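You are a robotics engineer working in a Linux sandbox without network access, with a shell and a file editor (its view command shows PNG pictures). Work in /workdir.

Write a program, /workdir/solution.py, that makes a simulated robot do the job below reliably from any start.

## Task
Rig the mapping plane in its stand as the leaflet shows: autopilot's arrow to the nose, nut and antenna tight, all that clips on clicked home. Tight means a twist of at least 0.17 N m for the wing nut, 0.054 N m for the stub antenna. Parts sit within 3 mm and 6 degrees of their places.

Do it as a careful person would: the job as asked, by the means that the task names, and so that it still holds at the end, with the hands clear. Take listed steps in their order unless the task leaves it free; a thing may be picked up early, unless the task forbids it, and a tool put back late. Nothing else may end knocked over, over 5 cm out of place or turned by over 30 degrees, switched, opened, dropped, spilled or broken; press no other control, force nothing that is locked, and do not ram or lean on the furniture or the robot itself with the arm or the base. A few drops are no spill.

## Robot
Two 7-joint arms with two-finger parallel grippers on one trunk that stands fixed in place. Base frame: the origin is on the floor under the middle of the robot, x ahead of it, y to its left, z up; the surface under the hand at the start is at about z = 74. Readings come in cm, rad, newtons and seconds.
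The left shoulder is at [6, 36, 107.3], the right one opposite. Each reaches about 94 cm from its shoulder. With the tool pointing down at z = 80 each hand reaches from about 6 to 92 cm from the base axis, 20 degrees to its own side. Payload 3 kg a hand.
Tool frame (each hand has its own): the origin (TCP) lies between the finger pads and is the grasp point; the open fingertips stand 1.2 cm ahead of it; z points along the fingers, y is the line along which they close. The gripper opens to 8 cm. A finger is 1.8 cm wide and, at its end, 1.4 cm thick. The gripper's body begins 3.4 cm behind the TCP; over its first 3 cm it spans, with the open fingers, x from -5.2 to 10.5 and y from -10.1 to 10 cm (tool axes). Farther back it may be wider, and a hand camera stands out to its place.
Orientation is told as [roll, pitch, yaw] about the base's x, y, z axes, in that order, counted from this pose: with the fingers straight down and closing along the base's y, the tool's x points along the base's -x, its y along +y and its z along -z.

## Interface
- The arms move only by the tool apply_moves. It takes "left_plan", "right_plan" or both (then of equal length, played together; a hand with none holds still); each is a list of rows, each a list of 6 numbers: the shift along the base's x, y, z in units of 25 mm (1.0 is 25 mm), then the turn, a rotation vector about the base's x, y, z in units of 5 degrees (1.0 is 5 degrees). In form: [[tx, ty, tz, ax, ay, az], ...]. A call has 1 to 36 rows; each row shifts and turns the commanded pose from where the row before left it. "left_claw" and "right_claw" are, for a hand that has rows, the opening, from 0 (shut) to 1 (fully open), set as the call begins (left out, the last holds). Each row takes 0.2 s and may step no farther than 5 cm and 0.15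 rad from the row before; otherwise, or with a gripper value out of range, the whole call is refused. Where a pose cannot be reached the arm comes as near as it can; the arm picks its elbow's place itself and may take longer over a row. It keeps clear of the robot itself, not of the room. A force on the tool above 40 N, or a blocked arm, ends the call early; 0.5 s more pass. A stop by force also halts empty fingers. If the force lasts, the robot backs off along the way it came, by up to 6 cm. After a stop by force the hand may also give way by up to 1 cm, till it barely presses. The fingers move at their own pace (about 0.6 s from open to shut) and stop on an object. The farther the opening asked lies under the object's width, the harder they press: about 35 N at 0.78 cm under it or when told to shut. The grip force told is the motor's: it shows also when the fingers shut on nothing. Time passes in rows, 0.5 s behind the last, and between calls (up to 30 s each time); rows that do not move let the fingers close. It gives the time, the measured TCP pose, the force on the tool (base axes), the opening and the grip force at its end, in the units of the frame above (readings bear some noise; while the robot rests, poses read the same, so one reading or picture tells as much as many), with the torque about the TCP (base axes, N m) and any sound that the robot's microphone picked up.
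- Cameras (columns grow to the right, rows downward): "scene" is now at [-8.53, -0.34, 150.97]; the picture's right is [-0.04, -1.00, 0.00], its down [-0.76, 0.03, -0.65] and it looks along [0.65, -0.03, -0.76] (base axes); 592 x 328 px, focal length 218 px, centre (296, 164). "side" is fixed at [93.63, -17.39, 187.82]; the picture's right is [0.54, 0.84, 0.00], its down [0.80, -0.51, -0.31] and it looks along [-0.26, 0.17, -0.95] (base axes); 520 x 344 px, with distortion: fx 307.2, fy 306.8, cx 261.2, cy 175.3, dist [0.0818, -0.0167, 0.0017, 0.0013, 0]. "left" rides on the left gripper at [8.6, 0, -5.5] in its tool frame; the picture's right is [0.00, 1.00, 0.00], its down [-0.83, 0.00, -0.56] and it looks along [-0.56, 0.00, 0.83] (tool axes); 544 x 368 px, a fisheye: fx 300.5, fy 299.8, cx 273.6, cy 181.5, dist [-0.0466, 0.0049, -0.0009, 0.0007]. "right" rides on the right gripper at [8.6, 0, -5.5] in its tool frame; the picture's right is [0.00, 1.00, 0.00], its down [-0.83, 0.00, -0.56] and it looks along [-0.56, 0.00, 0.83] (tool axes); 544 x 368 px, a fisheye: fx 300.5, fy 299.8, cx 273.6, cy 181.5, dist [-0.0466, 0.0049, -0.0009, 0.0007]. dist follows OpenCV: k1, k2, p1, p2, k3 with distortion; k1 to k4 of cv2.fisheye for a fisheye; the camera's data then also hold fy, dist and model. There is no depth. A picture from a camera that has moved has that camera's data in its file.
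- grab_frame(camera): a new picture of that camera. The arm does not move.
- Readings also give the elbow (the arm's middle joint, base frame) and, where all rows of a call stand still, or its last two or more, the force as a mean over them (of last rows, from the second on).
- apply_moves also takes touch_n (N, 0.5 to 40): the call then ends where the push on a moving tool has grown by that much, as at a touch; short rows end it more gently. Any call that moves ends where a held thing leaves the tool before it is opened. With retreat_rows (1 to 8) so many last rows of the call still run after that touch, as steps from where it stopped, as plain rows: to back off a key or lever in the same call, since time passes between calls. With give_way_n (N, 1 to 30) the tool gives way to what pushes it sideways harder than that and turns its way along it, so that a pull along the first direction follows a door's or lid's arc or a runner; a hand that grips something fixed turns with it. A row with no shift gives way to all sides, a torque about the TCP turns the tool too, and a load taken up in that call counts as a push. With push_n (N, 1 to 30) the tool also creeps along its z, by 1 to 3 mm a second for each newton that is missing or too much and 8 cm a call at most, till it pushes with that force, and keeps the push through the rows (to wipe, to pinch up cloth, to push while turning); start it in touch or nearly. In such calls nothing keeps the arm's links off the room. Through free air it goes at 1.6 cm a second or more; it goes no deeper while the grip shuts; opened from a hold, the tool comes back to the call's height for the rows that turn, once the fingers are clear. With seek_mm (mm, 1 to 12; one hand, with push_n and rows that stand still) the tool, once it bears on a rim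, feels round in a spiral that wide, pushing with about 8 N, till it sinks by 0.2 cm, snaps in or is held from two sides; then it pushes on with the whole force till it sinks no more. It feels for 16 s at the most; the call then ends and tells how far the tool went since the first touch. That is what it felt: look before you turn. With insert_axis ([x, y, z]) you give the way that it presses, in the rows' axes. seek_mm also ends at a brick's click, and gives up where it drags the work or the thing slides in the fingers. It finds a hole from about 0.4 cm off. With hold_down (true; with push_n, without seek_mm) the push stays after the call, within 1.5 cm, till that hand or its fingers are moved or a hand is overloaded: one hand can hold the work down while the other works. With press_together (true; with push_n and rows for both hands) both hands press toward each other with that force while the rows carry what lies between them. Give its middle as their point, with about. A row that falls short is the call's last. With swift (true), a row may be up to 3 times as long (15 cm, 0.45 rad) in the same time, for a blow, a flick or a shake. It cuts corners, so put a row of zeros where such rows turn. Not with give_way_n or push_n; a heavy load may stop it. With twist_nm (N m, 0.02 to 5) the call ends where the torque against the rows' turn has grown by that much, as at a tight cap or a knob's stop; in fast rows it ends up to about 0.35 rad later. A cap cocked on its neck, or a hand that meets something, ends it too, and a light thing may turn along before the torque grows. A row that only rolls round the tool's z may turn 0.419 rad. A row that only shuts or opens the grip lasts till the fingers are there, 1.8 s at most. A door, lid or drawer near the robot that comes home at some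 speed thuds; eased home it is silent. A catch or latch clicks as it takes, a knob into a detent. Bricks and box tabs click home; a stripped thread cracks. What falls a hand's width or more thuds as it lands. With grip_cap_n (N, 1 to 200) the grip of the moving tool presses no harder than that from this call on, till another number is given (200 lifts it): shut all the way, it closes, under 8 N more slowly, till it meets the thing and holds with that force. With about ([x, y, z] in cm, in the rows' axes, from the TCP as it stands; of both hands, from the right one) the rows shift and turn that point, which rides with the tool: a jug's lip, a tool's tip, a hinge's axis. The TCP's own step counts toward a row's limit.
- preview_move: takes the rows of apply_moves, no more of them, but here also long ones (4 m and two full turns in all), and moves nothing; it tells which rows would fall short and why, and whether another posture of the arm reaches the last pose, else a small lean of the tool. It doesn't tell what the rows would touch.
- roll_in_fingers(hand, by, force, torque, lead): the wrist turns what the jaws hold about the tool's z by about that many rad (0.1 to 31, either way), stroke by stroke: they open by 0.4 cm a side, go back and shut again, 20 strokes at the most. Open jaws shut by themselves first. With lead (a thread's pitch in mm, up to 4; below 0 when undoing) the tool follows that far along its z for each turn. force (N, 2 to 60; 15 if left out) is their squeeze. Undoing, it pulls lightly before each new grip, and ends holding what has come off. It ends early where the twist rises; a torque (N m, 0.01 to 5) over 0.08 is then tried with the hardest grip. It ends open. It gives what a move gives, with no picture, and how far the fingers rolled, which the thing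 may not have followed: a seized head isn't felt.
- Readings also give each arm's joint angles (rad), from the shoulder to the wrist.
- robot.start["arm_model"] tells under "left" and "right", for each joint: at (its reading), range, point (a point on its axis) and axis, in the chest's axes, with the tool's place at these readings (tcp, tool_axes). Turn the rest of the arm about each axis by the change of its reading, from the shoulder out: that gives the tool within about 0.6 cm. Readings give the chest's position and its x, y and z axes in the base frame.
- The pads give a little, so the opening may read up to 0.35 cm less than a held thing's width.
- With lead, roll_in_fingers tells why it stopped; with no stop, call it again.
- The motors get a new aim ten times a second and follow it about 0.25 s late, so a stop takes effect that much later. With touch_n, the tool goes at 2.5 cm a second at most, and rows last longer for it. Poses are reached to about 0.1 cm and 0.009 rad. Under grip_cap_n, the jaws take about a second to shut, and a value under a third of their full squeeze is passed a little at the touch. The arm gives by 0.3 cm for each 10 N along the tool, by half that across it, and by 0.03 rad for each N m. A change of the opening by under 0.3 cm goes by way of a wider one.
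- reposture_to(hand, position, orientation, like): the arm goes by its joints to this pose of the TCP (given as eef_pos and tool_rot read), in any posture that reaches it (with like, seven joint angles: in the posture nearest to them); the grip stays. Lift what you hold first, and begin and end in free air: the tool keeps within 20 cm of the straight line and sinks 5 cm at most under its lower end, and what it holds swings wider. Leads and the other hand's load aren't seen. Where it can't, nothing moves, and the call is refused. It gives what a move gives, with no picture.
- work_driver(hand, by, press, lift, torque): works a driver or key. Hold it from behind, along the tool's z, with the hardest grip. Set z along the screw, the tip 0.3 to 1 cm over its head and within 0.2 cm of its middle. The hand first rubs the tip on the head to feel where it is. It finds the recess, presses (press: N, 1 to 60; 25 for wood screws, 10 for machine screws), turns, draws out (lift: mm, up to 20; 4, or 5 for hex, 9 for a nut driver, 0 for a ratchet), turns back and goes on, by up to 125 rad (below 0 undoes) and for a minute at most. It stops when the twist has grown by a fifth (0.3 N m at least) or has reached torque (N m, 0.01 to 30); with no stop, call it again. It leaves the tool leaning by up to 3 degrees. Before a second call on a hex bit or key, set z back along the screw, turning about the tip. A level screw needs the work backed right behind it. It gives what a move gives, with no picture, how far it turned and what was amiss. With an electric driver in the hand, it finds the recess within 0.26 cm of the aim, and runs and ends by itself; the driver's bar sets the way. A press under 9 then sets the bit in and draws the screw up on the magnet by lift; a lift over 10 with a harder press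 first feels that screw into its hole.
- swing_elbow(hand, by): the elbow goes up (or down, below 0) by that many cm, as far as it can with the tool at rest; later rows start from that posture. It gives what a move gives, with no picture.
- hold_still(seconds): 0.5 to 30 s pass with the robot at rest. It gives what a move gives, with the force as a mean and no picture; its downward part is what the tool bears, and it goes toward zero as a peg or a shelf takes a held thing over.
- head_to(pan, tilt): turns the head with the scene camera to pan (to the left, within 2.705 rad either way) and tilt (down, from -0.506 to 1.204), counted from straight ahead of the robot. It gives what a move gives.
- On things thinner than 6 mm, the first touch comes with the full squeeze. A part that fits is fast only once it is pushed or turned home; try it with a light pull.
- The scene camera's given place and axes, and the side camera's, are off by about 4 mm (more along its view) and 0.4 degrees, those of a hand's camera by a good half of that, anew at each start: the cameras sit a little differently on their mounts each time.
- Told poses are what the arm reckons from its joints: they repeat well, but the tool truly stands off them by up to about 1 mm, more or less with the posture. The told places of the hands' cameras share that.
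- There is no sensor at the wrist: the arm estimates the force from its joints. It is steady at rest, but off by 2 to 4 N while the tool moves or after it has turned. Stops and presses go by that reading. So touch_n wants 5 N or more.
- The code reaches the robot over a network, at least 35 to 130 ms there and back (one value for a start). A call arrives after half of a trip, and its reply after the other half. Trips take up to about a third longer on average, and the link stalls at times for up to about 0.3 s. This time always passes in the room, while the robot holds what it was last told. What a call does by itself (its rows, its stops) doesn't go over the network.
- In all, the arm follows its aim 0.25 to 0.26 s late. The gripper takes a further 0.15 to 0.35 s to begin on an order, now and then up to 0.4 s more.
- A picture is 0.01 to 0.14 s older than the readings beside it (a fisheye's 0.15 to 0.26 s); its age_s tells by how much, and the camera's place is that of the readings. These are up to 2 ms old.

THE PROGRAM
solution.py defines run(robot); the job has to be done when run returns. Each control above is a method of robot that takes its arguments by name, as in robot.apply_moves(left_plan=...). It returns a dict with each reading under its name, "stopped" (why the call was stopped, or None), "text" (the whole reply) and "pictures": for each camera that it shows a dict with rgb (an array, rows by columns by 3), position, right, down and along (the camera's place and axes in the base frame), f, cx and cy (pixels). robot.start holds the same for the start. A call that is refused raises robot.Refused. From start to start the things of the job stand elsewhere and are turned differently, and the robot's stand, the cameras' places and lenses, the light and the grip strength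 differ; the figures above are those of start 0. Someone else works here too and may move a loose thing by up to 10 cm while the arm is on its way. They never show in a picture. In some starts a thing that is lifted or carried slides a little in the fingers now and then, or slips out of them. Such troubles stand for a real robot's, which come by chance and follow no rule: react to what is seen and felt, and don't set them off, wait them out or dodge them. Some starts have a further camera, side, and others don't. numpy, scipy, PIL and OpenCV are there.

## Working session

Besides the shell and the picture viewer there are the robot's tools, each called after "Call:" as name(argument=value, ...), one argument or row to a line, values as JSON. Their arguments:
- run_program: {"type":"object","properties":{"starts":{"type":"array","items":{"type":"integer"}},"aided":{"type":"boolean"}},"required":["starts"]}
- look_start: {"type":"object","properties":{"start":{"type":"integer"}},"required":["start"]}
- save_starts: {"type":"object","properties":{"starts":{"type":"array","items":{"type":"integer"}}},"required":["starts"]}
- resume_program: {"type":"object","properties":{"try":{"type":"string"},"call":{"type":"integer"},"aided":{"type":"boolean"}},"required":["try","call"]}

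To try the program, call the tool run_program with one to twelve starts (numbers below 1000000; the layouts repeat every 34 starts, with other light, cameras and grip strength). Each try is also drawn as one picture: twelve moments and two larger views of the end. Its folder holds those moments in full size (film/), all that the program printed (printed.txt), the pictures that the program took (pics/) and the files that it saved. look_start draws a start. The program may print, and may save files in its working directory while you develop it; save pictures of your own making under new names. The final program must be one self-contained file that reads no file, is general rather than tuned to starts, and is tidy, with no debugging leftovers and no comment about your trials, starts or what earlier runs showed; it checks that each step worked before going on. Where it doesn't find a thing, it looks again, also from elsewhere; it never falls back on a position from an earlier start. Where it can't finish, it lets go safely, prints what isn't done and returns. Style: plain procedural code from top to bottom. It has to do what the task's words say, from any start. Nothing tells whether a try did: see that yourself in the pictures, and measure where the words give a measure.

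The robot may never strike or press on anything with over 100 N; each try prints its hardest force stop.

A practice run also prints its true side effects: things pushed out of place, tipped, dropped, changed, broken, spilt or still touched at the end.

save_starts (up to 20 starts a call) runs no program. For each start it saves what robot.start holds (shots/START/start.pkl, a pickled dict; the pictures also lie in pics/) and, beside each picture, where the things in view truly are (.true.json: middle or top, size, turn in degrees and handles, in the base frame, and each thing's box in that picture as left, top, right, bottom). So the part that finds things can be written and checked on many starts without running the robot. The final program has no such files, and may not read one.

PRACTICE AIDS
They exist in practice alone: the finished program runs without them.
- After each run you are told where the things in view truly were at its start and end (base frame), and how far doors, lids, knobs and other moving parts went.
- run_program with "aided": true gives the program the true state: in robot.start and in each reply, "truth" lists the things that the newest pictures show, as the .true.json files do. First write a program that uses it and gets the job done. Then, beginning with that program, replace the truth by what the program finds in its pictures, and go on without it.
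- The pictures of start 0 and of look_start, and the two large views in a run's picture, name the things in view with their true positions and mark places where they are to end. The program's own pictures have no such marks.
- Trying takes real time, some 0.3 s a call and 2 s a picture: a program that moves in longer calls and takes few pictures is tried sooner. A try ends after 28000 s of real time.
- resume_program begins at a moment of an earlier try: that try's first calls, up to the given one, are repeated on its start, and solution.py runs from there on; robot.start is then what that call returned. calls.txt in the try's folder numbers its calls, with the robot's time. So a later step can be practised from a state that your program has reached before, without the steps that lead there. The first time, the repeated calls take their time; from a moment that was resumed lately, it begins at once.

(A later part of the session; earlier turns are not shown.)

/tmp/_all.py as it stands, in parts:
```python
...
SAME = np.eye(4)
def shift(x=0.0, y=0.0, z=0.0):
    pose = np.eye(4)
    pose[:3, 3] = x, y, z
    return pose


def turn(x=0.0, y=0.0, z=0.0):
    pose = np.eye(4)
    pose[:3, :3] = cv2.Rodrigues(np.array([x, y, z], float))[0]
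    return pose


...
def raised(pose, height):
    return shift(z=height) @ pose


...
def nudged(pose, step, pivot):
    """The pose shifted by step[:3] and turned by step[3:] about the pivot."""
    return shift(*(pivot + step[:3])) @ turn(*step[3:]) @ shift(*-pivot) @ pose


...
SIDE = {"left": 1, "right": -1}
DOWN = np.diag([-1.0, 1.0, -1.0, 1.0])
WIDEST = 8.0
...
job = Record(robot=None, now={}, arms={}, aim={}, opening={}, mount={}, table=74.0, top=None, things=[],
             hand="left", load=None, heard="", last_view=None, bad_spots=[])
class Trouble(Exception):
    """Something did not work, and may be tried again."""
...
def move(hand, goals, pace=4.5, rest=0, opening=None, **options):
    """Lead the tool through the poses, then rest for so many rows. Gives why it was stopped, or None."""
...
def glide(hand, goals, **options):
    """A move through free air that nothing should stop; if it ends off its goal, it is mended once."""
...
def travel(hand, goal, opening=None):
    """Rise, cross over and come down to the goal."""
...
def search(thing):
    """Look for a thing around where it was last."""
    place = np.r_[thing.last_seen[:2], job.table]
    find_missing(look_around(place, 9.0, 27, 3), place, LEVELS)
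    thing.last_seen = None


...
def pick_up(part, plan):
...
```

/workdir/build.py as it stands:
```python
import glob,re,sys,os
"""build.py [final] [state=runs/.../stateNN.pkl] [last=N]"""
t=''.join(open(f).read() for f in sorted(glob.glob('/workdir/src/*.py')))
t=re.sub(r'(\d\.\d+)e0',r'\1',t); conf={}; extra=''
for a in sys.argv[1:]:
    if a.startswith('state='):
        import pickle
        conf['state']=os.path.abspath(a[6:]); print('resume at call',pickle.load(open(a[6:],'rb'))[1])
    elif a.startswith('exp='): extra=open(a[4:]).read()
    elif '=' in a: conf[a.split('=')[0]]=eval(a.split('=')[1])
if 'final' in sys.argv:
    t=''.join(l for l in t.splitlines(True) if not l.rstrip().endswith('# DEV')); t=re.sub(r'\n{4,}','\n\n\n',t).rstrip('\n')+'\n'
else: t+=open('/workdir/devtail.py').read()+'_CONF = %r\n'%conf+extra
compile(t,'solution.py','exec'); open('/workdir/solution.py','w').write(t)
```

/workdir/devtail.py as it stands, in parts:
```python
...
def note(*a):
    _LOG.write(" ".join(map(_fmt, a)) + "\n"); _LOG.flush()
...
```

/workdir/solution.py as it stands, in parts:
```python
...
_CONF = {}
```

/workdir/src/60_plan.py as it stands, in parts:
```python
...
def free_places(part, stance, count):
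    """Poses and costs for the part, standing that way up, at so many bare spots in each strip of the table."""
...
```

```bash
cd /workdir && python - <<'E'
import glob,re,collections
tot=collections.Counter(); dr=collections.Counter()
for f in sorted(glob.glob('runs/*/log.txt')):
    k=None; n=0; d=[]
    for l in open(f):
        if l.startswith('pick '): k=re.match(r'pick (.*?) (left|right)',l)[1]; n+=1; tot[k]+=1
        if l.startswith('TROUBLE') and ('left the tool' in l or 'slipped out' in l):
            m=re.search(r'row (\d+)',l); d.append(f"{k}@{m[1] if m else '-'}"); dr[k]+=1
    if d: print(f.split('/')[1],n,d)
print({k:(dr[k],tot[k]) for k in tot})
E
```

```text
008_start1 26 ['camera@7']
008_start4 24 ['nut@12']
011_start2 10 ['battery@8']
011_start3 10 ['tailplane@9']
011_start51 12 ['fin@10', 'winglet@13', 'tailplane@-']
013_start36 37 ['servo@3', 'hatch@12']
013_start58 23 ['red wing@7']
013_start64 32 ['battery@7', 'battery@-', 'pod@3', 'pod@-']
013_start85 10 ['green wing@28']
013_start88 28 ['autopilot@16', 'servo@3', 'servo@12']
014_start1 25 ['hatch@-', 'red wing@-']
014_start4 7 ['green wing@7']
014_start62 27 ['clamp@8']
015_start39 7 ['green wing@7']
015_start64 7 ['nut@9']
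016_start35 28 ['nut@3']
016_start42 32 ['battery@7', 'red wing@7', 'clamp@3', 'tailplane@9']
016_start46 25 ['battery@-', 'autopilot@-']
016_start63 49 ['fin@7', 'fin@3', 'fin@7', 'fin@7', 'fin@3', 'fin@7']
016_start67 30 ['clamp@3', 'servo@12']
{'battery': (5, 82), 'camera': (1, 59), 'autopilot': (2, 56), 'hatch': (2, 60), 'gps': (0, 44), 'green wing': (3, 83), 'winglet': (1, 136), 'antenna': (0, 71), 'red wing': (3, 68), 'clamp': (3, 85), 'nut': (3, 78), 'servo': (4, 124), 'pod': (2, 115), 'fin': (7, 94), 'tailplane': (3, 164)}
```

```bash
cd /workdir && cat > exp5.py <<'E'
_CONF['steps']=[[16,13,17,4,11],[13,14,16,8,12]][_START%2]
def would_be_shut_in(part, number): return False
_n={}
def put_in(step,part,plan):
    k=id(step); _n[k]=n=_n.get(k,0)+1
    if n>(2 if step.kind in('fin','winglet') and _START%2==0 or step.kind in ('pod','nut','gps') else 1):
        note('=== recovered',step.kind); part.seated=True; return
    pick_up(part,plan); h=job.hand; T=raised(job.aim[h],2+4*n)
    if step.kind in ('pod','nut','gps'):
        T=raised(T,6+(step.kind=='pod')*3); glide(h,[T]); g=free_places(part,SAME,1); g=min(g,key=lambda q:q[1]+9*(SIDE[h]*q[0][1,3]<15))[0]
        T=shift(min(g[0,3],70),g[1,3],T[2,3])@DOWN; travel(h,T)
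        T2=nudged(T,np.r_[0,0,0,0,-(1.9 if step.kind=='pod' else 1.5),0],T[:3,3]); move(h,[T2]); move(h,[],rest=4,opening=WIDEST); move(h,[T],rest=4,opening=0)
    else:
        move(h,[T@turn(x=.12*(-1)**n)]); move(h,[],rest=4,opening=WIDEST); move(h,[raised(T,3)]); move(h,[],rest=4,opening=0)
    raise Trouble('test drop')
E
cat devtail.py; python build.py exp=exp5.py
```

```text
# ---- development logging (never part of the final file)
import os as _os, pickle as _pickle, time as _time, glob as _glob, json as _json, traceback as _tb
_START = int(_os.getcwd().split("start")[-1].split("_")[0]) if "start" in _os.getcwd() else -1
_LOG = open("log.txt", "a"); _N = Record(call=0, view=0, step=0, first=0)
def _fmt(x):
    if isinstance(x, np.ndarray): return "[" + " ".join("%.2f" % v for v in x.ravel()) + "]"
    if isinstance(x, (float, np.floating)): return "%.2f" % x
    if isinstance(x, (tuple, list)): return "(" + " ".join(map(_fmt, x)) + ")"
    return str(x)
def note(*a):
    _LOG.write(" ".join(map(_fmt, a)) + "\n"); _LOG.flush()
_call, _take_view, _rig, _begin, _run = call, take_view, rig, begin, run
_SKIP = ("clock", "left", "right", "chest", "head pan", "stops so far")
def call(control, **a):
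    _N.call += 1
    try: r = _call(control, **a)
    except Exception as e:
        note("  !REFUSED", control, repr(e)); _N.call -= 1; raise
    h = a.get("hand") or ("left" if "left_plan" in a else "right" if "right_plan" in a else job.hand)
    extra = [l for l in r["text"].split("\n") if not (l.startswith(_SKIP) and (l.split(":")[0] in r or "joints allow" in l or l.startswith("stops")))]
    extra = [l.replace("the force on the tool changed by as much as was asked", "touch").replace("; the commanded pose now lies on the row's line, as far along as the tool got", "").replace("stopped in ", "").replace(" hand)", ")") for l in extra]
    opts = {k.split("_")[-1] if "claw" in k else k: round(v, 2) if isinstance(v, float) else v for k, v in a.items() if "plan" not in k and k not in ("hand", "position", "orientation", "like", "insert_axis")}
    note("  #%d %.0fs" % (_N.call, r["clock"]), h[0], len(a.get(h + "_plan", ())) or control, *("%s=%s" % kv for kv in opts.items()), np.array(r[h + "_eef_pos"]), "F", str(r[h + "_force"]).replace(",", ""), "w", r[h + "_gripper_width"], "G%.0f" % r[h + "_grip_force"], *(["|"] + extra if extra else []))
    return r
def take_view(hand):
    v = _take_view(hand); _N.call += 1; _N.view += 1; v.number = _N.view; v.call = _N.call
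    cv2.imwrite("v%03d.png" % v.number, v.image[:, :, ::-1])
    with open("views.pkl", "ab") as f: _pickle.dump({**vars(v), "image": None, "things": [(t.kind, t.pose) for t in job.things]}, f)
    note("  view", v.number)
    return v
def rig(k):
    step = STEPS[k]
    if k < _N.first or k > _CONF.get("last", 99) or k not in _CONF.get("steps", range(99)): return
    _pickle.dump(({n: v for n, v in vars(job).items() if n not in ("robot", "now")}, _N.call), open("state%02d.pkl" % k, "wb"))
    note("==== step", k, step.kind, "call", _N.call, "cpu %.0f" % _time.process_time(), "real %.0f" % (_time.time() - _N.t0))
    return _rig(k)
def begin(robot):
    _N.t0 = _time.time()
    if robot.start["clock"] > 1:
        state, _N.call = _pickle.load(open(_CONF["state"], "rb")); vars(job).update(state)
        job.robot, job.now = robot, dict(robot.start); _N.first = int(_CONF["state"][-6:-4])
        if "left_eef_pos" not in job.now: call("hold_still", seconds=0.5)
    else: _begin(robot)
def run(robot):
    if "clock" not in robot.start: robot.start["clock"] = 99
    try: _run(robot)
    except Exception:
        note("CRASH", _tb.format_exc()); print(_tb.format_exc()[-700:])
    note("==== end", "cpu %.0f" % _time.process_time(), "real %.0f" % (_time.time() - _N.t0))
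```

Call:
run_program(
  starts=[0,1,2,3,4,7,25,32,34,35,36,37],
)

```text
start 0: the program ran to its end; ended at 1759 s after 829 calls; force stops 0; side effects: plane gps on the floor; picture: runs/017_start0/film.png
truly, at the start (base frame, cm): plane battery middle [50.7, 21.3, 75.7], turned -116.0 degrees; mapping camera middle [47.4, 30.6, 75.7], turned -39.0 degrees; autopilot middle [38.3, 31.4, 75.6], turned 179.0 degrees; red-banded wing middle [55.5, -41.6, 75.9], turned -162.0 degrees; wing servo middle [63.1, 43.6, 75.4], turned 111.0 degrees; green-banded wing middle [71.9, 51.0, 76.2], turned -1.0 degrees; wing servo middle [70.4, 32.7, 75.4], turned -147.0 degrees; wing clamp middle [81.4, 44.6, 74.4], turned -145.0 degrees; tailplane middle [87.2, -25.7, 74.4], turned 38.0 degrees; bay hatch middle [72.7, 22.3, 75.6], turned -95.0 degrees; gps puck middle [42.0, 36.6, 74.7], turned 3.0 degrees; wing nut middle [77.0, 30.2, 74.8], turned -60.0 degrees; tail fin middle [52.3, -2.6, 78.1], turned -97.0 degrees; stub antenna middle [52.4, 1.3, 77.0], turned 23.0 degrees; motor pod middle [40.0, -2.9, 75.7], turned 35.0 degrees; motor pod middle [45.7, -18.6, 75.7], turned -140.0 degrees
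truly, at the end (base frame, cm): plane battery middle [50.7, 21.3, 75.7], turned -116.0 degrees; mapping camera middle [45.7, 40.5, 75.7], turned 79.0 degrees; autopilot middle [38.3, 31.4, 75.6], turned 179.0 degrees; red-banded wing middle [55.5, -41.6, 75.9], turned -162.0 degrees; wing servo middle [63.1, 43.6, 75.4], turned 111.0 degrees; green-banded wing middle [84.0, 62.0, 75.1], turned -151.0 degrees; wing servo middle [72.5, 33.6, 74.6], turned -38.0 degrees; wing clamp middle [81.4, 44.6, 74.4], turned -145.0 degrees; tailplane middle [87.2, -25.7, 74.4], turned 39.0 degrees; bay hatch middle [81.9, -44.1, 75.6], turned 176.0 degrees; gps puck middle [4.3, 41.5, 0.7], turned 11.0 degrees; wing nut middle [77.0, 30.2, 74.8], turned -60.0 degrees; tail fin middle [73.8, -19.8, 78.1], turned -90.0 degrees; stub antenna middle [44.4, -4.2, 77.0], turned 83.0 degrees; motor pod middle [66.0, 52.0, 75.7], turned 1.0 degrees; motor pod middle [45.7, -18.6, 75.7], turned -140.0 degrees
The plane is rigged.

start 1: the program ran to its end; ended at 1411 s after 673 calls; force stops 1, the hardest at 40 N; side effects: none; picture: runs/017_start1/film.png
truly, at the start (base frame, cm): plane battery middle [39.5, 27.8, 75.7], turned 30.0 degrees; mapping camera middle [52.4, 20.3, 75.7], turned -76.0 degrees; autopilot middle [44.2, 6.8, 75.6], turned 10.0 degrees; red-banded wing middle [61.4, -56.2, 76.3], turned -123.0 degrees; wing servo middle [69.4, 10.6, 75.4], turned 124.0 degrees; green-banded wing middle [79.6, 41.1, 76.1], turned -169.0 degrees; wing servo middle [49.5, 29.8, 75.4], turned -97.0 degrees; wing clamp middle [79.3, 11.5, 74.4], turned 171.0 degrees; tailplane middle [78.3, -30.8, 74.4], turned -86.0 degrees; bay hatch middle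 [69.1, 21.8, 75.6], turned 15.0 degrees; gps puck middle [48.6, 12.6, 74.7], turned -85.0 degrees; wing nut middle [69.8, 5.0, 74.7], turned 76.0 degrees; tail fin middle [61.1, -34.9, 78.1], turned -78.0 degrees; stub antenna middle [65.4, -14.3, 77.0], turned -149.0 degrees; motor pod middle [40.5, -16.3, 75.7], turned 54.0 degrees; motor pod middle [42.0, -35.3, 75.7], turned -86.0 degrees
truly, at the end (base frame, cm): plane battery middle [39.5, 27.8, 75.7], turned 30.0 degrees; mapping camera middle [46.1, 22.9, 75.7], turned -74.0 degrees; autopilot middle [44.2, 6.8, 75.6], turned 10.0 degrees; red-banded wing middle [61.4, -56.2, 76.3], turned -123.0 degrees; wing servo middle [69.4, 10.6, 75.4], turned 124.0 degrees; green-banded wing middle [79.6, 41.1, 76.1], turned -169.0 degrees; wing servo middle [49.5, 29.8, 75.4], turned -97.0 degrees; wing clamp middle [79.3, 11.5, 74.4], turned 171.0 degrees; tailplane middle [78.3, -30.8, 74.4], turned -86.0 degrees; bay hatch middle [55.9, 52.0, 75.6], turned 105.0 degrees; gps puck middle [48.6, 12.6, 74.7], turned -85.0 degrees; wing nut middle [70.1, 52.2, 74.8], turned 105.0 degrees; tail fin middle [43.8, -19.9, 78.1], turned -60.0 degrees; stub antenna middle [65.4, -14.3, 77.0], turned -149.0 degrees; motor pod middle [74.6, 24.6, 75.6], turned -178.0 degrees; motor pod middle [47.5, -36.0, 75.7], turned -90.0 degrees
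The plane is rigged.

start 2: the program ran to its end; ended at 1249 s after 603 calls; force stops 0; side effects: none; picture: runs/017_start2/film.png
truly, at the start (base frame, cm): plane battery middle [57.9, 14.0, 75.7], turned 76.0 degrees; mapping camera middle [54.5, 6.6, 75.7], turned 131.0 degrees; autopilot middle [42.3, 29.2, 75.6], turned -15.0 degrees; red-banded wing middle [53.1, -49.4, 76.3], turned 17.0 degrees; wing servo middle [70.8, -11.8, 75.4], turned 129.0 degrees; green-banded wing middle [82.2, 34.0, 76.2], turned 168.0 degrees; wing servo middle [57.8, 44.1, 75.4], turned -16.0 degrees; wing clamp middle [84.5, 14.0, 74.4], turned 0.0 degrees; tailplane middle [83.7, -40.3, 74.4], turned 81.0 degrees; bay hatch middle [70.9, 11.9, 75.6], turned -176.0 degrees; gps puck middle [57.3, 25.3, 74.7], turned 139.0 degrees; wing nut middle [77.6, 32.7, 74.8], turned 50.0 degrees; tail fin middle [84.7, -11.4, 78.1], turned 89.0 degrees; stub antenna middle [62.4, -24.1, 77.0], turned 135.0 degrees; motor pod middle [49.9, -16.6, 75.7], turned 11.0 degrees; motor pod middle [48.2, -31.5, 75.7], turned -90.0 degrees
truly, at the end (base frame, cm): plane battery middle [57.9, 14.0, 75.7], turned 76.0 degrees; mapping camera middle [54.5, 6.6, 75.7], turned 131.0 degrees; autopilot middle [42.3, 29.2, 75.6], turned -15.0 degrees; red-banded wing middle [53.1, -49.4, 76.3], turned 17.0 degrees; wing servo middle [70.8, -11.8, 75.4], turned 129.0 degrees; green-banded wing middle [82.2, 34.0, 76.2], turned 168.0 degrees; wing servo middle [57.8, 44.1, 75.4], turned -16.0 degrees; wing clamp middle [84.5, 14.0, 74.4], turned 0.0 degrees; tailplane middle [83.7, -40.3, 74.4], turned 81.0 degrees; bay hatch middle [70.9, 11.9, 75.6], turned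 -176.0 degrees; gps puck middle [59.8, -55.6, 74.7], turned -76.0 degrees; wing nut middle [77.6, 32.7, 74.8], turned 50.0 degrees; tail fin middle [47.9, 19.7, 78.1], turned -60.0 degrees; stub antenna middle [52.2, -62.0, 77.0], turned -82.0 degrees; motor pod middle [71.3, -60.2, 75.7], turned -88.0 degrees; motor pod middle [49.9, -28.0, 75.7], turned -100.0 degrees
The plane is rigged.

start 3: the program ran to its end; ended at 1806 s after 828 calls; force stops 0; side effects: none; picture: runs/017_start3/film.png
truly, at the start (base frame, cm): plane battery middle [45.0, 17.6, 75.7], turned -84.0 degrees; mapping camera middle [65.7, 23.2, 75.7], turned 92.0 degrees; autopilot middle [45.5, 23.0, 75.6], turned -93.0 degrees; red-banded wing middle [53.7, -53.2, 75.9], turned -58.0 degrees; wing servo middle [50.3, 10.3, 75.4], turned 62.0 degrees; green-banded wing middle [40.5, 46.3, 75.9], turned -169.0 degrees; wing servo middle [36.8, 18.5, 75.4], turned 8.0 degrees; wing clamp middle [73.3, 26.2, 74.4], turned 164.0 degrees; tailplane middle [74.9, -21.9, 74.4], turned -90.0 degrees; bay hatch middle [68.2, 46.2, 75.6], turned -100.0 degrees; gps puck middle [40.3, 29.0, 74.7], turned -60.0 degrees; wing nut middle [63.9, 28.2, 74.7], turned -7.0 degrees; tail fin middle [83.9, -29.5, 78.1], turned -58.0 degrees; stub antenna middle [58.0, -30.9, 77.0], turned 119.0 degrees; motor pod middle [32.2, -13.3, 75.7], turned 160.0 degrees; motor pod middle [45.5, -28.1, 75.7], turned 18.0 degrees
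truly, at the end (base frame, cm): plane battery middle [45.0, 17.6, 75.7], turned -84.0 degrees; mapping camera middle [65.7, 23.2, 75.7], turned 92.0 degrees; autopilot middle [45.5, 23.0, 75.6], turned -93.0 degrees; red-banded wing middle [82.1, -54.2, 75.1], turned 2.0 degrees; wing servo middle [50.3, 10.3, 75.4], turned 62.0 degrees; green-banded wing middle [42.0, 56.2, 75.1], turned 41.0 degrees; wing servo middle [36.8, 18.5, 75.4], turned 8.0 degrees; wing clamp middle [73.3, 26.2, 74.4], turned 164.0 degrees; tailplane middle [74.9, -21.9, 74.4], turned -90.0 degrees; bay hatch middle [67.2, 47.6, 75.6], turned -93.0 degrees; gps puck middle [40.3, 29.0, 74.7], turned -60.0 degrees; wing nut middle [70.6, 36.1, 74.8], turned 11.0 degrees; tail fin middle [88.0, -22.7, 76.6], turned -30.0 degrees; stub antenna middle [58.0, -30.9, 77.0], turned 119.0 degrees; motor pod middle [84.0, 37.9, 75.7], turned 27.0 degrees; motor pod middle [45.5, -28.1, 75.7], turned 18.0 degrees
Stopped: the fin is nowhere to be seen. Not done: fin, antenna

start 4: the program ran to its end; ended at 1502 s after 670 calls; force stops 0; side effects: none; picture: runs/017_start4/film.png
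truly, at the start (base frame, cm): plane battery middle [41.9, 16.4, 75.7], turned -50.0 degrees; mapping camera middle [38.6, 9.0, 75.7], turned -29.0 degrees; autopilot middle [45.6, 26.8, 75.6], turned -82.0 degrees; red-banded wing middle [61.1, -48.1, 75.5], turned 89.0 degrees; wing servo middle [39.9, 29.9, 75.4], turned 77.0 degrees; green-banded wing middle [44.6, 43.8, 76.7], turned -8.0 degrees; wing servo middle [38.4, 24.9, 75.4], turned 21.0 degrees; wing clamp middle [91.3, 31.8, 74.4], turned -96.0 degrees; tailplane middle [79.6, -38.3, 74.4], turned -57.0 degrees; bay hatch middle [78.2, 17.0, 75.6], turned -1.0 degrees; gps puck middle [49.2, 14.3, 74.7], turned -119.0 degrees; wing nut middle [68.4, 10.7, 74.7], turned 90.0 degrees; tail fin middle [52.2, -10.0, 78.1], turned 165.0 degrees; stub antenna middle [67.3, -7.3, 77.0], turned 149.0 degrees; motor pod middle [42.7, -11.3, 75.7], turned -94.0 degrees; motor pod middle [46.2, -29.6, 75.7], turned 41.0 degrees
truly, at the end (base frame, cm): plane battery middle [41.9, 16.4, 75.7], turned -50.0 degrees; mapping camera middle [38.6, 9.0, 75.7], turned -29.0 degrees; autopilot middle [45.6, 26.8, 75.6], turned -82.0 degrees; red-banded wing middle [53.9, -58.0, 75.1], turned 179.0 degrees; wing servo middle [39.9, 29.9, 75.4], turned 77.0 degrees; green-banded wing middle [52.0, 50.0, 75.1], turned -8.0 degrees; wing servo middle [38.4, 24.9, 75.4], turned 21.0 degrees; wing clamp middle [91.4, 31.7, 74.4], turned -94.0 degrees; tailplane middle [79.6, -38.3, 74.4], turned -57.0 degrees; bay hatch middle [78.2, 17.0, 75.6], turned -1.0 degrees; gps puck middle [59.7, 32.0, 74.7], turned -82.0 degrees; wing nut middle [68.4, 10.7, 74.7], turned 90.0 degrees; tail fin middle [91.4, 53.4, 75.3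], turned 131.0 degrees; stub antenna middle [67.3, -7.3, 77.0], turned 149.0 degrees; motor pod middle [74.0, 37.5, 75.7], turned 0.0 degrees; motor pod middle [46.2, -29.6, 75.7], turned 41.0 degrees
Stopped: the fin is nowhere to be seen. Not done: fin, antenna

start 7: the program ran to its end; ended at 1483 s after 723 calls; force stops 1, the hardest at 40 N; side effects: none; picture: runs/017_start7/film.png
truly, at the start (base frame, cm): plane battery middle [47.9, 8.4, 75.7], turned -165.0 degrees; mapping camera middle [71.5, 5.7, 75.7], turned 76.0 degrees; autopilot middle [55.4, 14.8, 75.6], turned 164.0 degrees; red-banded wing middle [65.0, -50.6, 76.7], turned 141.0 degrees; wing servo middle [76.3, 6.4, 75.4], turned 92.0 degrees; green-banded wing middle [57.6, 36.1, 76.6], turned -106.0 degrees; wing servo middle [49.9, -13.2, 75.4], turned -106.0 degrees; wing clamp middle [76.4, 16.4, 74.4], turned 128.0 degrees; tailplane middle [89.0, -33.5, 74.4], turned 29.0 degrees; bay hatch middle [90.8, 31.3, 75.6], turned 133.0 degrees; wing nut middle [57.0, 5.2, 74.7], turned 3.0 degrees; tail fin middle [78.0, -14.0, 78.1], turned -27.0 degrees; stub antenna middle [47.5, -31.4, 77.0], turned -19.0 degrees; motor pod middle [59.9, -19.3, 75.7], turned -103.0 degrees; motor pod middle [44.5, -21.8, 75.7], turned 105.0 degrees; winglet middle [72.7, -21.2, 76.7], turned -114.0 degrees
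truly, at the end (base frame, cm): plane battery middle [47.9, 8.4, 75.7], turned -165.0 degrees; mapping camera middle [71.5, 5.7, 75.7], turned 76.0 degrees; autopilot middle [55.4, 14.8, 75.6], turned 164.0 degrees; red-banded wing middle [65.0, -50.6, 76.7], turned 141.0 degrees; wing servo middle [76.3, 6.4, 75.4], turned 92.0 degrees; green-banded wing middle [82.2, 52.1, 75.1], turned -166.0 degrees; wing servo middle [49.9, -13.2, 75.4], turned -106.0 degrees; wing clamp middle [76.4, 16.4, 74.4], turned 128.0 degrees; tailplane middle [89.0, -33.5, 74.4], turned 29.0 degrees; bay hatch middle [90.8, 31.3, 75.6], turned 133.0 degrees; gps puck middle [60.3, 41.4, 74.7], turned -53.0 degrees; wing nut middle [78.2, 37.8, 74.8], turned -121.0 degrees; tail fin middle [74.2, -41.9, 78.1], turned 60.0 degrees; stub antenna middle [47.5, -31.4, 77.0], turned -19.0 degrees; motor pod middle [55.5, 48.8, 75.7], turned -60.0 degrees; motor pod middle [44.5, -21.8, 75.7], turned 105.0 degrees
The plane is rigged.

start 25: the program ran to its end; ended at 1054 s after 516 calls; force stops 0; side effects: none; picture: runs/017_start25/film.png
truly, at the start (base frame, cm): plane battery middle [53.9, 9.0, 75.7], turned 103.0 degrees; mapping camera middle [66.8, 30.0, 75.7], turned -47.0 degrees; autopilot middle [43.0, 4.8, 75.6], turned -10.0 degrees; red-banded wing middle [48.9, -55.6, 76.4], turned -17.0 degrees; wing servo middle [44.9, 11.2, 75.4], turned -169.0 degrees; green-banded wing middle [45.6, 43.0, 76.4], turned -24.0 degrees; wing servo middle [53.0, 17.6, 75.4], turned 130.0 degrees; wing clamp middle [52.6, 24.1, 74.4], turned -97.0 degrees; tailplane middle [80.4, -41.4, 74.4], turned 159.0 degrees; bay hatch middle [79.7, 27.2, 75.6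], turned 133.0 degrees; gps puck middle [69.2, 9.6, 74.7], turned 164.0 degrees; wing nut middle [70.1, 2.8, 74.7], turned 77.0 degrees; tail fin middle [60.2, -38.9, 78.1], turned 111.0 degrees; stub antenna middle [63.1, -31.5, 77.0], turned 17.0 degrees; motor pod middle [46.3, -16.3, 75.7], turned 159.0 degrees; motor pod middle [45.8, -33.8, 75.7], turned 36.0 degrees
truly, at the end (base frame, cm): plane battery middle [53.9, 9.0, 75.7], turned 103.0 degrees; mapping camera middle [66.8, 30.0, 75.7], turned -47.0 degrees; autopilot middle [43.0, 4.8, 75.6], turned -10.0 degrees; red-banded wing middle [48.9, -55.6, 76.4], turned -17.0 degrees; wing servo middle [44.9, 11.2, 75.4], turned -169.0 degrees; green-banded wing middle [45.6, 43.0, 76.4], turned -24.0 degrees; wing servo middle [53.0, 17.6, 75.4], turned 130.0 degrees; wing clamp middle [52.6, 24.1, 74.4], turned -97.0 degrees; tailplane middle [80.4, -41.4, 74.4], turned 159.0 degrees; bay hatch middle [81.0, 25.7, 75.6], turned 119.0 degrees; gps puck middle [69.2, 9.6, 74.7], turned 164.0 degrees; wing nut middle [66.3, 44.2, 74.8], turned 165.0 degrees; tail fin middle [58.9, -39.4, 78.1], turned 110.0 degrees; stub antenna middle [63.1, -31.5, 77.0], turned 17.0 degrees; motor pod middle [77.4, 40.6, 75.7], turned -4.0 degrees; motor pod middle [45.8, -33.8, 75.7], turned 36.0 degrees
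The plane is rigged.

start 32: the program ran to its end; ended at 1504 s after 665 calls; force stops 0; side effects: none; picture: runs/017_start32/film.png
truly, at the start (base frame, cm): plane battery middle [51.5, 27.5, 75.7], turned 82.0 degrees; mapping camera middle [46.2, 36.8, 75.7], turned 114.0 degrees; autopilot middle [46.6, 17.2, 75.6], turned 91.0 degrees; red-banded wing middle [72.1, -35.2, 76.1], turned -33.0 degrees; wing servo middle [71.8, 20.7, 75.4], turned -22.0 degrees; green-banded wing middle [60.6, 53.9, 76.6], turned -175.0 degrees; wing servo middle [36.9, 35.4, 75.4], turned 156.0 degrees; wing clamp middle [80.2, 27.8, 74.4], turned -16.0 degrees; tailplane middle [79.0, -17.2, 74.4], turned 1.0 degrees; bay hatch middle [66.5, 31.8, 75.6], turned 16.0 degrees; gps puck middle [41.3, 22.5, 74.7], turned 143.0 degrees; wing nut middle [63.6, 43.3, 74.7], turned 70.0 degrees; tail fin middle [54.0, 1.5, 78.1], turned 153.0 degrees; stub antenna middle [70.8, -0.3, 77.0], turned 72.0 degrees; motor pod middle [42.6, -0.9, 75.7], turned -94.0 degrees; motor pod middle [46.3, -15.7, 75.7], turned -7.0 degrees
truly, at the end (base frame, cm): plane battery middle [51.5, 27.5, 75.7], turned 82.0 degrees; mapping camera middle [46.2, 36.8, 75.7], turned 114.0 degrees; autopilot middle [46.6, 17.2, 75.6], turned 91.0 degrees; red-banded wing middle [72.1, -35.2, 76.1], turned -33.0 degrees; wing servo middle [71.8, 20.7, 75.4], turned -22.0 degrees; green-banded wing middle [83.9, 52.1, 75.1], turned -145.0 degrees; wing servo middle [36.9, 35.4, 75.4], turned 156.0 degrees; wing clamp middle [80.2, 27.8, 74.4], turned -16.0 degrees; tailplane middle [79.0, -17.2, 74.4], turned 1.0 degrees; bay hatch middle [66.5, 31.8, 75.6], turned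 16.0 degrees; gps puck middle [34.2, -27.9, 74.7], turned -15.0 degrees; wing nut middle [63.6, 43.3, 74.7], turned 70.0 degrees; tail fin middle [44.0, -6.1, 78.1], turned -30.0 degrees; stub antenna middle [61.8, -43.6, 77.0], turned 18.0 degrees; motor pod middle [78.5, 36.7, 75.7], turned 115.0 degrees; motor pod middle [78.4, 78.7, 75.1], turned 141.0 degrees
The plane is rigged.

start 34: the program ran to its end; ended at 912 s after 376 calls; force stops 0; side effects: none; picture: runs/017_start34/film.png
truly, at the start (base frame, cm): plane battery middle [50.7, 21.4, 75.7], turned -116.0 degrees; mapping camera middle [47.4, 30.7, 75.7], turned -39.0 degrees; autopilot middle [38.3, 31.4, 75.6], turned 179.0 degrees; red-banded wing middle [55.5, -41.6, 75.9], turned -161.0 degrees; wing servo middle [63.1, 43.6, 75.4], turned 111.0 degrees; green-banded wing middle [71.9, 51.0, 76.2], turned -1.0 degrees; wing servo middle [70.4, 32.8, 75.4], turned -147.0 degrees; wing clamp middle [81.4, 44.7, 74.4], turned -145.0 degrees; tailplane middle [87.2, -25.7, 74.4], turned 38.0 degrees; bay hatch middle [72.7, 22.4, 75.6], turned -95.0 degrees; gps puck middle [41.9, 36.6, 74.7], turned 3.0 degrees; wing nut middle [77.0, 30.3, 74.8], turned -60.0 degrees; tail fin middle [52.3, -2.6, 78.1], turned -97.0 degrees; stub antenna middle [52.4, 1.4, 77.0], turned 23.0 degrees; motor pod middle [40.0, -2.9, 75.7], turned 35.0 degrees; motor pod middle [45.7, -18.5, 75.7], turned -140.0 degrees
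truly, at the end (base frame, cm): plane battery middle [50.7, 21.4, 75.7], turned -116.0 degrees; mapping camera middle [46.6, 27.4, 75.7], turned 5.0 degrees; autopilot middle [38.3, 31.4, 75.6], turned 179.0 degrees; red-banded wing middle [54.0, -46.0, 75.1], turned 169.0 degrees; wing servo middle [63.1, 43.6, 75.4], turned 111.0 degrees; green-banded wing middle [74.2, 62.0, 75.1], turned -31.0 degrees; wing servo middle [70.4, 32.8, 75.4], turned -147.0 degrees; wing clamp middle [81.4, 44.7, 74.4], turned -145.0 degrees; tailplane middle [87.2, -25.7, 74.4], turned 38.0 degrees; bay hatch middle [72.7, 22.4, 75.6], turned -95.0 degrees; gps puck middle [56.1, 42.1, 74.7], turned -168.0 degrees; wing nut middle [77.0, 30.3, 74.8], turned -60.0 degrees; tail fin middle [52.3, -2.6, 78.1], turned -97.0 degrees; stub antenna middle [52.4, 1.4, 77.0], turned 23.0 degrees; motor pod middle [52.7, 54.1, 76.6], turned -90.0 degrees; motor pod middle [46.1, 30.5, 77.4], turned -55.0 degrees
Stopped: the pod is nowhere to be seen. Not done: pod, pod, winglet, winglet, tailplane, fin, antenna

start 35: the program ran to its end; ended at 1686 s after 822 calls; force stops 2, the hardest at 40 N; side effects: none; picture: runs/017_start35/film.png
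truly, at the start (base frame, cm): plane battery middle [39.5, 27.8, 75.7], turned 30.0 degrees; mapping camera middle [52.4, 20.3, 75.7], turned -76.0 degrees; autopilot middle [44.2, 6.8, 75.6], turned 10.0 degrees; red-banded wing middle [61.4, -56.2, 76.3], turned -123.0 degrees; wing servo middle [69.4, 10.6, 75.4], turned 124.0 degrees; green-banded wing middle [79.6, 41.1, 76.1], turned -169.0 degrees; wing servo middle [49.5, 29.8, 75.4], turned -97.0 degrees; wing clamp middle [79.3, 11.5, 74.4], turned 171.0 degrees; tailplane middle [78.3, -30.8, 74.4], turned -86.0 degrees; bay hatch middle [69.1, 21.8, 75.6], turned 15.0 degrees; gps puck middle [48.6, 12.6, 74.7], turned -85.0 degrees; wing nut middle [69.8, 5.0, 74.7], turned 76.0 degrees; tail fin middle [61.1, -34.9, 78.1], turned -78.0 degrees; stub antenna middle [65.4, -14.3, 77.0], turned -149.0 degrees; motor pod middle [40.5, -16.3, 75.7], turned 54.0 degrees; motor pod middle [42.0, -35.3, 75.7], turned -86.0 degrees
truly, at the end (base frame, cm): plane battery middle [39.5, 27.8, 75.7], turned 30.0 degrees; mapping camera middle [52.4, 20.3, 75.7], turned -76.0 degrees; autopilot middle [44.2, 6.8, 75.6], turned 10.0 degrees; red-banded wing middle [59.8, -62.1, 75.1], turned -154.0 degrees; wing servo middle [69.4, 10.6, 75.4], turned 124.0 degrees; green-banded wing middle [79.6, 41.1, 76.1], turned -169.0 degrees; wing servo middle [83.6, 28.3, 75.4], turned -8.0 degrees; wing clamp middle [79.3, 11.5, 74.4], turned 171.0 degrees; tailplane middle [80.1, -60.1, 74.4], turned -146.0 degrees; bay hatch middle [55.9, 52.0, 75.6], turned 105.0 degrees; gps puck middle [48.6, 12.6, 74.7], turned -85.0 degrees; wing nut middle [83.5, -46.0, 74.8], turned 164.0 degrees; tail fin middle [62.5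, -41.6, 74.7], turned -142.0 degrees; stub antenna middle [65.4, -14.3, 77.0], turned -149.0 degrees; motor pod middle [80.4, 32.7, 75.7], turned -162.0 degrees; motor pod middle [42.0, -35.3, 75.7], turned -85.0 degrees
Stopped: stopped in row 3 (right hand): the held thing left the tool; the commanded pose is now the measured one. Not done: fin, antenna

start 36: the program ran to its end; ended at 1815 s after 810 calls; force stops 0; side effects: plane gps on the floor; picture: runs/017_start36/film.png
truly, at the start (base frame, cm): plane battery middle [57.9, 14.0, 75.7], turned 76.0 degrees; mapping camera middle [54.5, 6.6, 75.7], turned 131.0 degrees; autopilot middle [42.3, 29.2, 75.6], turned -15.0 degrees; red-banded wing middle [53.1, -49.4, 76.3], turned 17.0 degrees; wing servo middle [70.8, -11.8, 75.4], turned 129.0 degrees; green-banded wing middle [82.2, 34.0, 76.2], turned 168.0 degrees; wing servo middle [57.8, 44.1, 75.4], turned -16.0 degrees; wing clamp middle [84.5, 14.0, 74.4], turned 0.0 degrees; tailplane middle [83.7, -40.3, 74.4], turned 81.0 degrees; bay hatch middle [70.9, 11.9, 75.6], turned -176.0 degrees; gps puck middle [57.3, 25.3, 74.7], turned 139.0 degrees; wing nut middle [77.6, 32.8, 74.8], turned 50.0 degrees; tail fin middle [84.7, -11.4, 78.1], turned 89.0 degrees; stub antenna middle [62.4, -24.1, 77.0], turned 135.0 degrees; motor pod middle [50.0, -16.6, 75.7], turned 12.0 degrees; motor pod middle [48.3, -31.5, 75.7], turned -90.0 degrees
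truly, at the end (base frame, cm): plane battery middle [57.9, 14.0, 75.7], turned 76.0 degrees; mapping camera middle [54.5, 6.6, 75.7], turned 131.0 degrees; autopilot middle [42.3, 29.2, 75.6], turned -15.0 degrees; red-banded wing middle [79.8, -61.8, 75.1], turned -13.0 degrees; wing servo middle [70.8, -11.8, 75.4], turned 129.0 degrees; green-banded wing middle [83.9, 48.1, 75.1], turned -162.0 degrees; wing servo middle [57.8, 44.1, 75.4], turned -16.0 degrees; wing clamp middle [84.5, 14.0, 74.4], turned 0.0 degrees; tailplane middle [83.7, -40.3, 74.4], turned 81.0 degrees; bay hatch middle [70.9, 11.9, 75.6], turned -176.0 degrees; gps puck middle [-131.7, 84.2, 0.7], turned -17.0 degrees; wing nut middle [77.6, 32.7, 74.8], turned 50.0 degrees; tail fin middle [47.8, -28.5, 76.4], turned 179.0 degrees; stub antenna middle [64.2, -23.3, 75.2], turned -105.0 degrees; motor pod middle [66.6, -27.4, 76.6], turned 159.0 degrees; motor pod middle [55.7, -60.1, 75.7], turned 150.0 degrees
Stopped: the fin is nowhere to be seen. Not done: fin, antenna

start 37: the program ran to its end; ended at 1148 s after 544 calls; force stops 2, the hardest at 40 N; side effects: plane pod on the floor; picture: runs/017_start37/film.png
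truly, at the start (base frame, cm): plane battery middle [45.0, 17.6, 75.7], turned -84.0 degrees; mapping camera middle [65.7, 23.2, 75.7], turned 92.0 degrees; autopilot middle [45.5, 23.0, 75.6], turned -93.0 degrees; red-banded wing middle [53.7, -53.2, 75.9], turned -58.0 degrees; wing servo middle [50.3, 10.3, 75.4], turned 62.0 degrees; green-banded wing middle [40.5, 46.3, 75.9], turned -169.0 degrees; wing servo middle [36.8, 18.5, 75.4], turned 8.0 degrees; wing clamp middle [73.3, 26.2, 74.4], turned 164.0 degrees; tailplane middle [74.9, -21.9, 74.4], turned -90.0 degrees; bay hatch middle [68.2, 46.2, 75.6], turned -100.0 degrees; gps puck middle [40.3, 29.0, 74.7], turned -60.0 degrees; wing nut middle [63.9, 28.2, 74.7], turned -7.0 degrees; tail fin middle [83.9, -29.5, 78.1], turned -58.0 degrees; stub antenna middle [58.0, -30.9, 77.0], turned 119.0 degrees; motor pod middle [32.2, -13.3, 75.7], turned 160.0 degrees; motor pod middle [45.5, -28.1, 75.7], turned 18.0 degrees
truly, at the end (base frame, cm): plane battery middle [45.0, 17.6, 75.7], turned -84.0 degrees; mapping camera middle [65.7, 23.2, 75.7], turned 92.0 degrees; autopilot middle [45.5, 23.0, 75.6], turned -93.0 degrees; red-banded wing middle [53.7, -53.2, 75.9], turned -58.0 degrees; wing servo middle [50.3, 10.3, 75.4], turned 62.0 degrees; green-banded wing middle [40.5, 46.3, 75.9], turned -169.0 degrees; wing servo middle [36.8, 18.5, 75.4], turned 8.0 degrees; wing clamp middle [73.3, 26.2, 74.4], turned 164.0 degrees; tailplane middle [71.3, -21.9, 74.4], turned -90.0 degrees; bay hatch middle [68.2, 46.2, 75.6], turned -100.0 degrees; gps puck middle [40.3, 29.0, 74.7], turned -60.0 degrees; wing nut middle [75.7, 36.1, 74.7], turned 105.0 degrees; tail fin middle [79.8, -44.0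, 78.1], turned -121.0 degrees; stub antenna middle [58.0, -30.9, 77.0], turned 119.0 degrees; motor pod middle [51.7, 84.1, 1.7], turned -2.0 degrees; motor pod middle [45.5, -28.1, 75.7], turned 18.0 degrees
The plane is rigged.
```

```bash
cd /workdir && cat > sq.py <<'E'
import sys,glob,re
for f in sorted(glob.glob(f'runs/{sys.argv[1]}*/log.txt'),key=lambda f:int(re.search(r'start(\d+)',f)[1])):
    out=[f.split('/')[1]]
    for l in open(f):
        if l.startswith('==== step'): out.append('\n  '+' '.join(l.split()[2:4])+':')
        elif l.startswith('pick '):
            m=re.match(r'pick (.*?) (left|right).*lean (\S+) (\S+)',l); out.append('%s%s%.0f>%.0f'%(m[1][:3],'A'*('ASKEW' in l),float(m[3]),float(m[4])))
        elif l.startswith('slide '): out.append('slide')
        elif l.startswith('TROUBLE'): out.append('['+re.sub(r'stopped in row \d+ \(\w+ hand\): |the |; .*','',l[8:].strip())[:34]+']')
        elif l.startswith('examined'):
            m=re.match(r'examined (.*?) (-?\d\S+) \[(.*?)\] up \[(.*?)\]',l)
            import math; out.append('ex%s/%.0f'%(m[2][1:],math.degrees(math.acos(float(m[4].split()[2])))))
        elif l.startswith('=== rec'): out.append('OK')
    print(' '.join(out))
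E
python sq.py 017 | cut -c1-420
```

```text
017_start0 
  4 gps: gps0>0 [test drop] ex.11/0 ex.12/0 gps1>0 [test drop] ex.66/90 gre3>0 gps90>13 [gps is not where it was] ex.80/82 cam1>0 gps82>18 [gps is not where it was] ex.58/125 gps124>90 ex.69/89 gps89>7 [fingers did not get around gps] ex.63/0 OK 
  11 pod: pod0>0 [test drop] ex.78/172 hat0>0 serA0>0 [servo is not where it was] ex.61/90 pod171>180 ex.77/172 pod171>80 ex.81/0 pod0>0 [test drop] ex.81/26 pod25>0 OK 
  13 winglet: win0>0 [test drop] ex.65/95 slide ex.65/95 win0>0 [test drop] ex.72/95 win94>16 ex.80/0 slide ex.71/94 win94>95 ex.77/94 win94>16 ex.72/0 OK 
  16 fin: fin0>0 [test drop] ex.73/95 fin95>95 ex.75/95 fin95>16 ex.76/0 fin0>0 [test drop] ex.77/88 fin88>13 ex.76/0 OK 
  17 antenna: ant0>0 [test drop] ex.74/96 hat0>0 ant96>96 ex.86/96 ant96>7 ex.94/0 OK
017_start1 
  8 nut: nut0>0 nut0>0 [test drop] ex.91/0 nut0>0 [camera is not where it was] ex.06/0 nut0>0 [test drop] ex.89/90 hat0>0 nut90>16 ex.89/0 OK 
  12 pod: pod0>0 pod0>0 [test drop] pod0>0 [test drop] ex.71/172 pod171>180 [fin is not where it was] ex.65/0 pod172>180 ex.70/172 pod171>80 ex.73/0 OK 
  13 winglet: win0>0 [test drop] ex.69/94 slide win93>95 ex.62/94 win0>0 [winglet is not where it was] ex.68/0 OK 
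  14 winglet: win94>16 ex.63/0 win0>0 [test drop] ex.59/94 slide ex.62/94 win94>95 ex.61/95 win94>16 ex.62/0 OK 
  16 fin: fin0>0 [test drop] ex.75/95 slide [force on tool passed its limit at ] ex.69/95 slide fin95>95 ex.73/95 fin95>16 ex.69/0 OK
017_start2 
  4 gps: gps0>0 [test drop] ex.17/0 gps0>0 [test drop] ex.16/0 ex.36/108 OK 
  11 pod: pod0>0 [test drop] ex.73/172 pod0>0 [test drop] ex.76/0 pod0>0 OK 
  13 winglet: win0>0 [test drop] ex.80/100 ant0>0 win100>95 ex.72/95 win94>16 ex.63/0 win0>0 [test drop] ex.71/94 win94>95 ex.69/94 win94>16 ex.62/0 OK 
  16 fin: fin0>0 fin0>0 [test drop] ex.77/95 fin95>95 ex.77/95 fin95>16 ex.73/0 fin0>0 [test drop] ex.80/95 fin95>16 ex.65/0 OK 
  17 antenna: ant0>0 [test drop] ex.86/96 ant96>96 ex.83/96 ant96>7 ex.94/0 OK
017_start3 
  8 nut: nut0>0 [test drop] ex.87/180 nut180>103 ex.88/90 nut90>16 ex.92/0 nut0>0 [test drop] ex.88/0 OK 
  12 pod: pod0>0 [test drop] ex.71/172 slide ex.71/172 pod171>180 ex.75/172 pod171>80 ex.76/0 pod0>0 [test drop] ex.77/0 pod0>0 OK 
  13 winglet: win0>0 [test drop] ex.70/94 slide win93>16 [fingers did not close on winglet] ex.59/94 win94>95 [held thing left tool] ex.71/94 slide win93>95 ex.71/94 OK 
  14 winglet: win94>16 ex.62/0 win0>0 [test drop] ex.68/94 slide win93>95 ex.70/94 win94>16 ex.62/0 OK 
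  16 fin: fin0>0 [test drop] gre3>0 red3>0
017_start4 
  4 gps: gps0>0 [test drop] ex.04/0 gps0>0 [test drop] ex.02/0 OK 
  11 pod: pod0>0 pod0>0 [test drop] ex.79/0 pod0>0 [test drop] ex.74/172 pod172>180 ex.73/172 pod171>80 ex.75/0 OK 
  13 winglet: win0>0 [test drop] ex.70/94 win94>95 ex.70/94 win0>0 win0>0 [test drop] ex.72/94 fin0>0 win94>95 ex.75/94 win94>19 ex.74/0 OK 
  16 fin: fin0>0 [test drop] ex.06/0 gre1>0 red2>0 ex.07/0
017_start7 
  8 nut: nut0>0 nut0>0 [test drop] ex.88/180 nut180>103 ex.89/90 nut90>13 ex.94/0 nut0>0 [test drop] ex.89/180 nut180>103 [fingers did not get around nut] ex.89/180 slide ex.88/180 nut180>103 ex.89/91 nut90>13 ex.95/0 OK 
  12 pod: pod0>0 [test drop] ex.76/172 pod174>80 ex.79/0 pod0>0 [test drop] ex.79/180 gre1>0 pod174>80 ex.81/0 OK 
  13 winglet: win0>0 [test drop] ex.72/94 OK 
  14 winglet: slide [force on tool passed its limit at ] ex.71/94 win94>95 ex.75/94 win94>16 ex.82/0 win0>0 [test drop] ex.72/94 win94>19 ex.79/0 OK 
  16 fin: fin0>0 [test drop] ex.73/95 slide ex.71/95 slide ex.68/95 slide fin94>95 ex.76/95 fin95>16 ex.75/0 OK
017_start25 
  8 nut: nut0>0 nut0>0 [test drop] ex.85/90 nut90>13 ex.94/0 nut0>0 [test drop] ex.90/180 nut180>103 ex.91/90 nut90>19 ex.94/0 OK 
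  12 pod: pod0>0 [test drop] ex.80/0 pod0>0 [test drop] ex.75/172 hat0>0 [hatch is not where it was] ex.08/0 pod174>180 ex.76/172 pod171>80 ex.77/0 OK 
  13 winglet: win0>0 [test drop] ex.67/93 slide win93>95 ex.73/94 OK 
  14 winglet: win94>16 ex.70/0 win0>0 [test drop] ex.76/94 win94>19 ex.75/0 OK 
  16 fin: fin0>0 [fin slipped out] ex.74/0 OK
017_start32 
  4 gps: gps0>0 [test drop] ex.10/0 gps1>0 [test drop] ex.10/0 OK 
  11 pod: pod0>0 pod0>0 [test drop] pod0>0 [test drop] gre4>0 ex.83/0 OK 
  13 winglet: win0>0 [test drop] ex.04/0 ex.71/94 slide win95>95 ex.71/95 win94>16 ex.70/0 win0>0 [test drop] ex.70/95 win94>16 ex.73/0 OK 
  16 fin: fin0>0 [test drop] ex.04/145 ex.72/0 fin0>0 [test drop] ex.76/95 slide ex.03/0 ex.76/95 fin95>19 ex.76/0 OK 
  17 antenna: ant0>0 [test drop] ex.86/95 slide ex.80/95 slide ant94>96 ex.86/96 ant96>7 ex.92/0 OK
017_start34 
  4 gps: gps0>0 [test drop] ex.16/0 gps0>0 [test drop] ex.12/0 OK 
  11 pod: pod0>0 [test drop] pod0>0 [test drop] gre3>0 red4>0
017_start35 
  8 nut: nut0>0 nut0>0 [test drop] ex.93/0 hat1>0 nut0>0 [test drop] ex.87/91 ser0>0 nut91>19 ex.95/0 OK 
  12 pod: pod0>0 pod0>0 [test drop] ex.79/0 pod0>0 [servo is not where it was] ex.78/0 OK 
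  13 winglet: win0>0 [test drop] ex.75/93 tai1>0 win94>16 ex.78/0 OK 
  14 winglet: win0>0 [test drop] ex.74/94 win94>95 ex.75/94 win94>19 ex.64/94 win94>95 [winglet is not where it was] ex.70/95 slide [force on tool passed its limit at ] ex.70/94 win94>95 ex.71/94 win94>16 ex.72/0 OK 
  16 fin: fin0>0 [test drop] ex.73/95 red5>0 fin95>19 [held thing left tool] ex.75/95 fin95>19 [fingers did not get around fin] ex.76/95 fin95>19 [fingers did not get around fin] ex.76/95 fin95>19 [fingers did not get around fin] ex.73/95 fin95>19 [fingers did not get around fin] ex.75/95 fin95>19 [fingers did not get around fin] ex.76/95 fin95>19 [fingers did not get around fin] ex.77/95 slide ex.75/95 slide [force 
017_start36 
  4 gps: gps0>0 [test drop] ex.10/0 gps0>0 [test drop] ex.43/105 ex.40/67 pod0>0 gps105>90 [gps is not where it was] ex.46/11 red21>0 OK 
  11 pod: pod1>0 [test drop] ex.01/0 pod0>0 [test drop] ex.83/26 pod25>0 OK 
  13 winglet: win0>0 [test drop] ex.69/94 win0>0 [antenna is not where it was] ex.71/90 win0>0 win94>95 ex.76/94 win94>95 ex.75/94 win94>16 ex.72/0 win0>0 [test drop] ex.70/95 win94>95 ex.74/94 win94>16 ex.74/0 OK 
  16 fin: fin0>0 fin0>0 [test drop] ex.02/0 ex.06/0 ex.01/0 ex.14/0 gre8>0 ex.02/0 ex.12/0 red0>0 ex.19/28 ex.02/0 ex.14/0
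017_start37 
  8 nut: nut0>0 [test drop] ex.89/0 nut0>0 [test drop] ex.85/0 OK 
  12 pod: pod0>0 [test drop] ex.73/172 pod172>180 ex.76/172 pod171>80 ex.81/0 pod0>0 [test drop] OK 
  13 winglet: win0>0 [test drop] ex.75/95 win94>95 ex.74/94 OK 
  14 winglet: win94>16 ex.75/0 win0>0 [test drop] ex.75/94 slide [force on tool passed its limit at ] ex.70/94 slide win93>95 ex.72/94 win94>16 ex.72/0 OK 
  16 fin: fin0>0 [test drop] ex.74/95 slide slide [force on tool passed its limit at ] ex.77/95 slide ex.72/95 slide fin95>20 ex.76/0 OK
```

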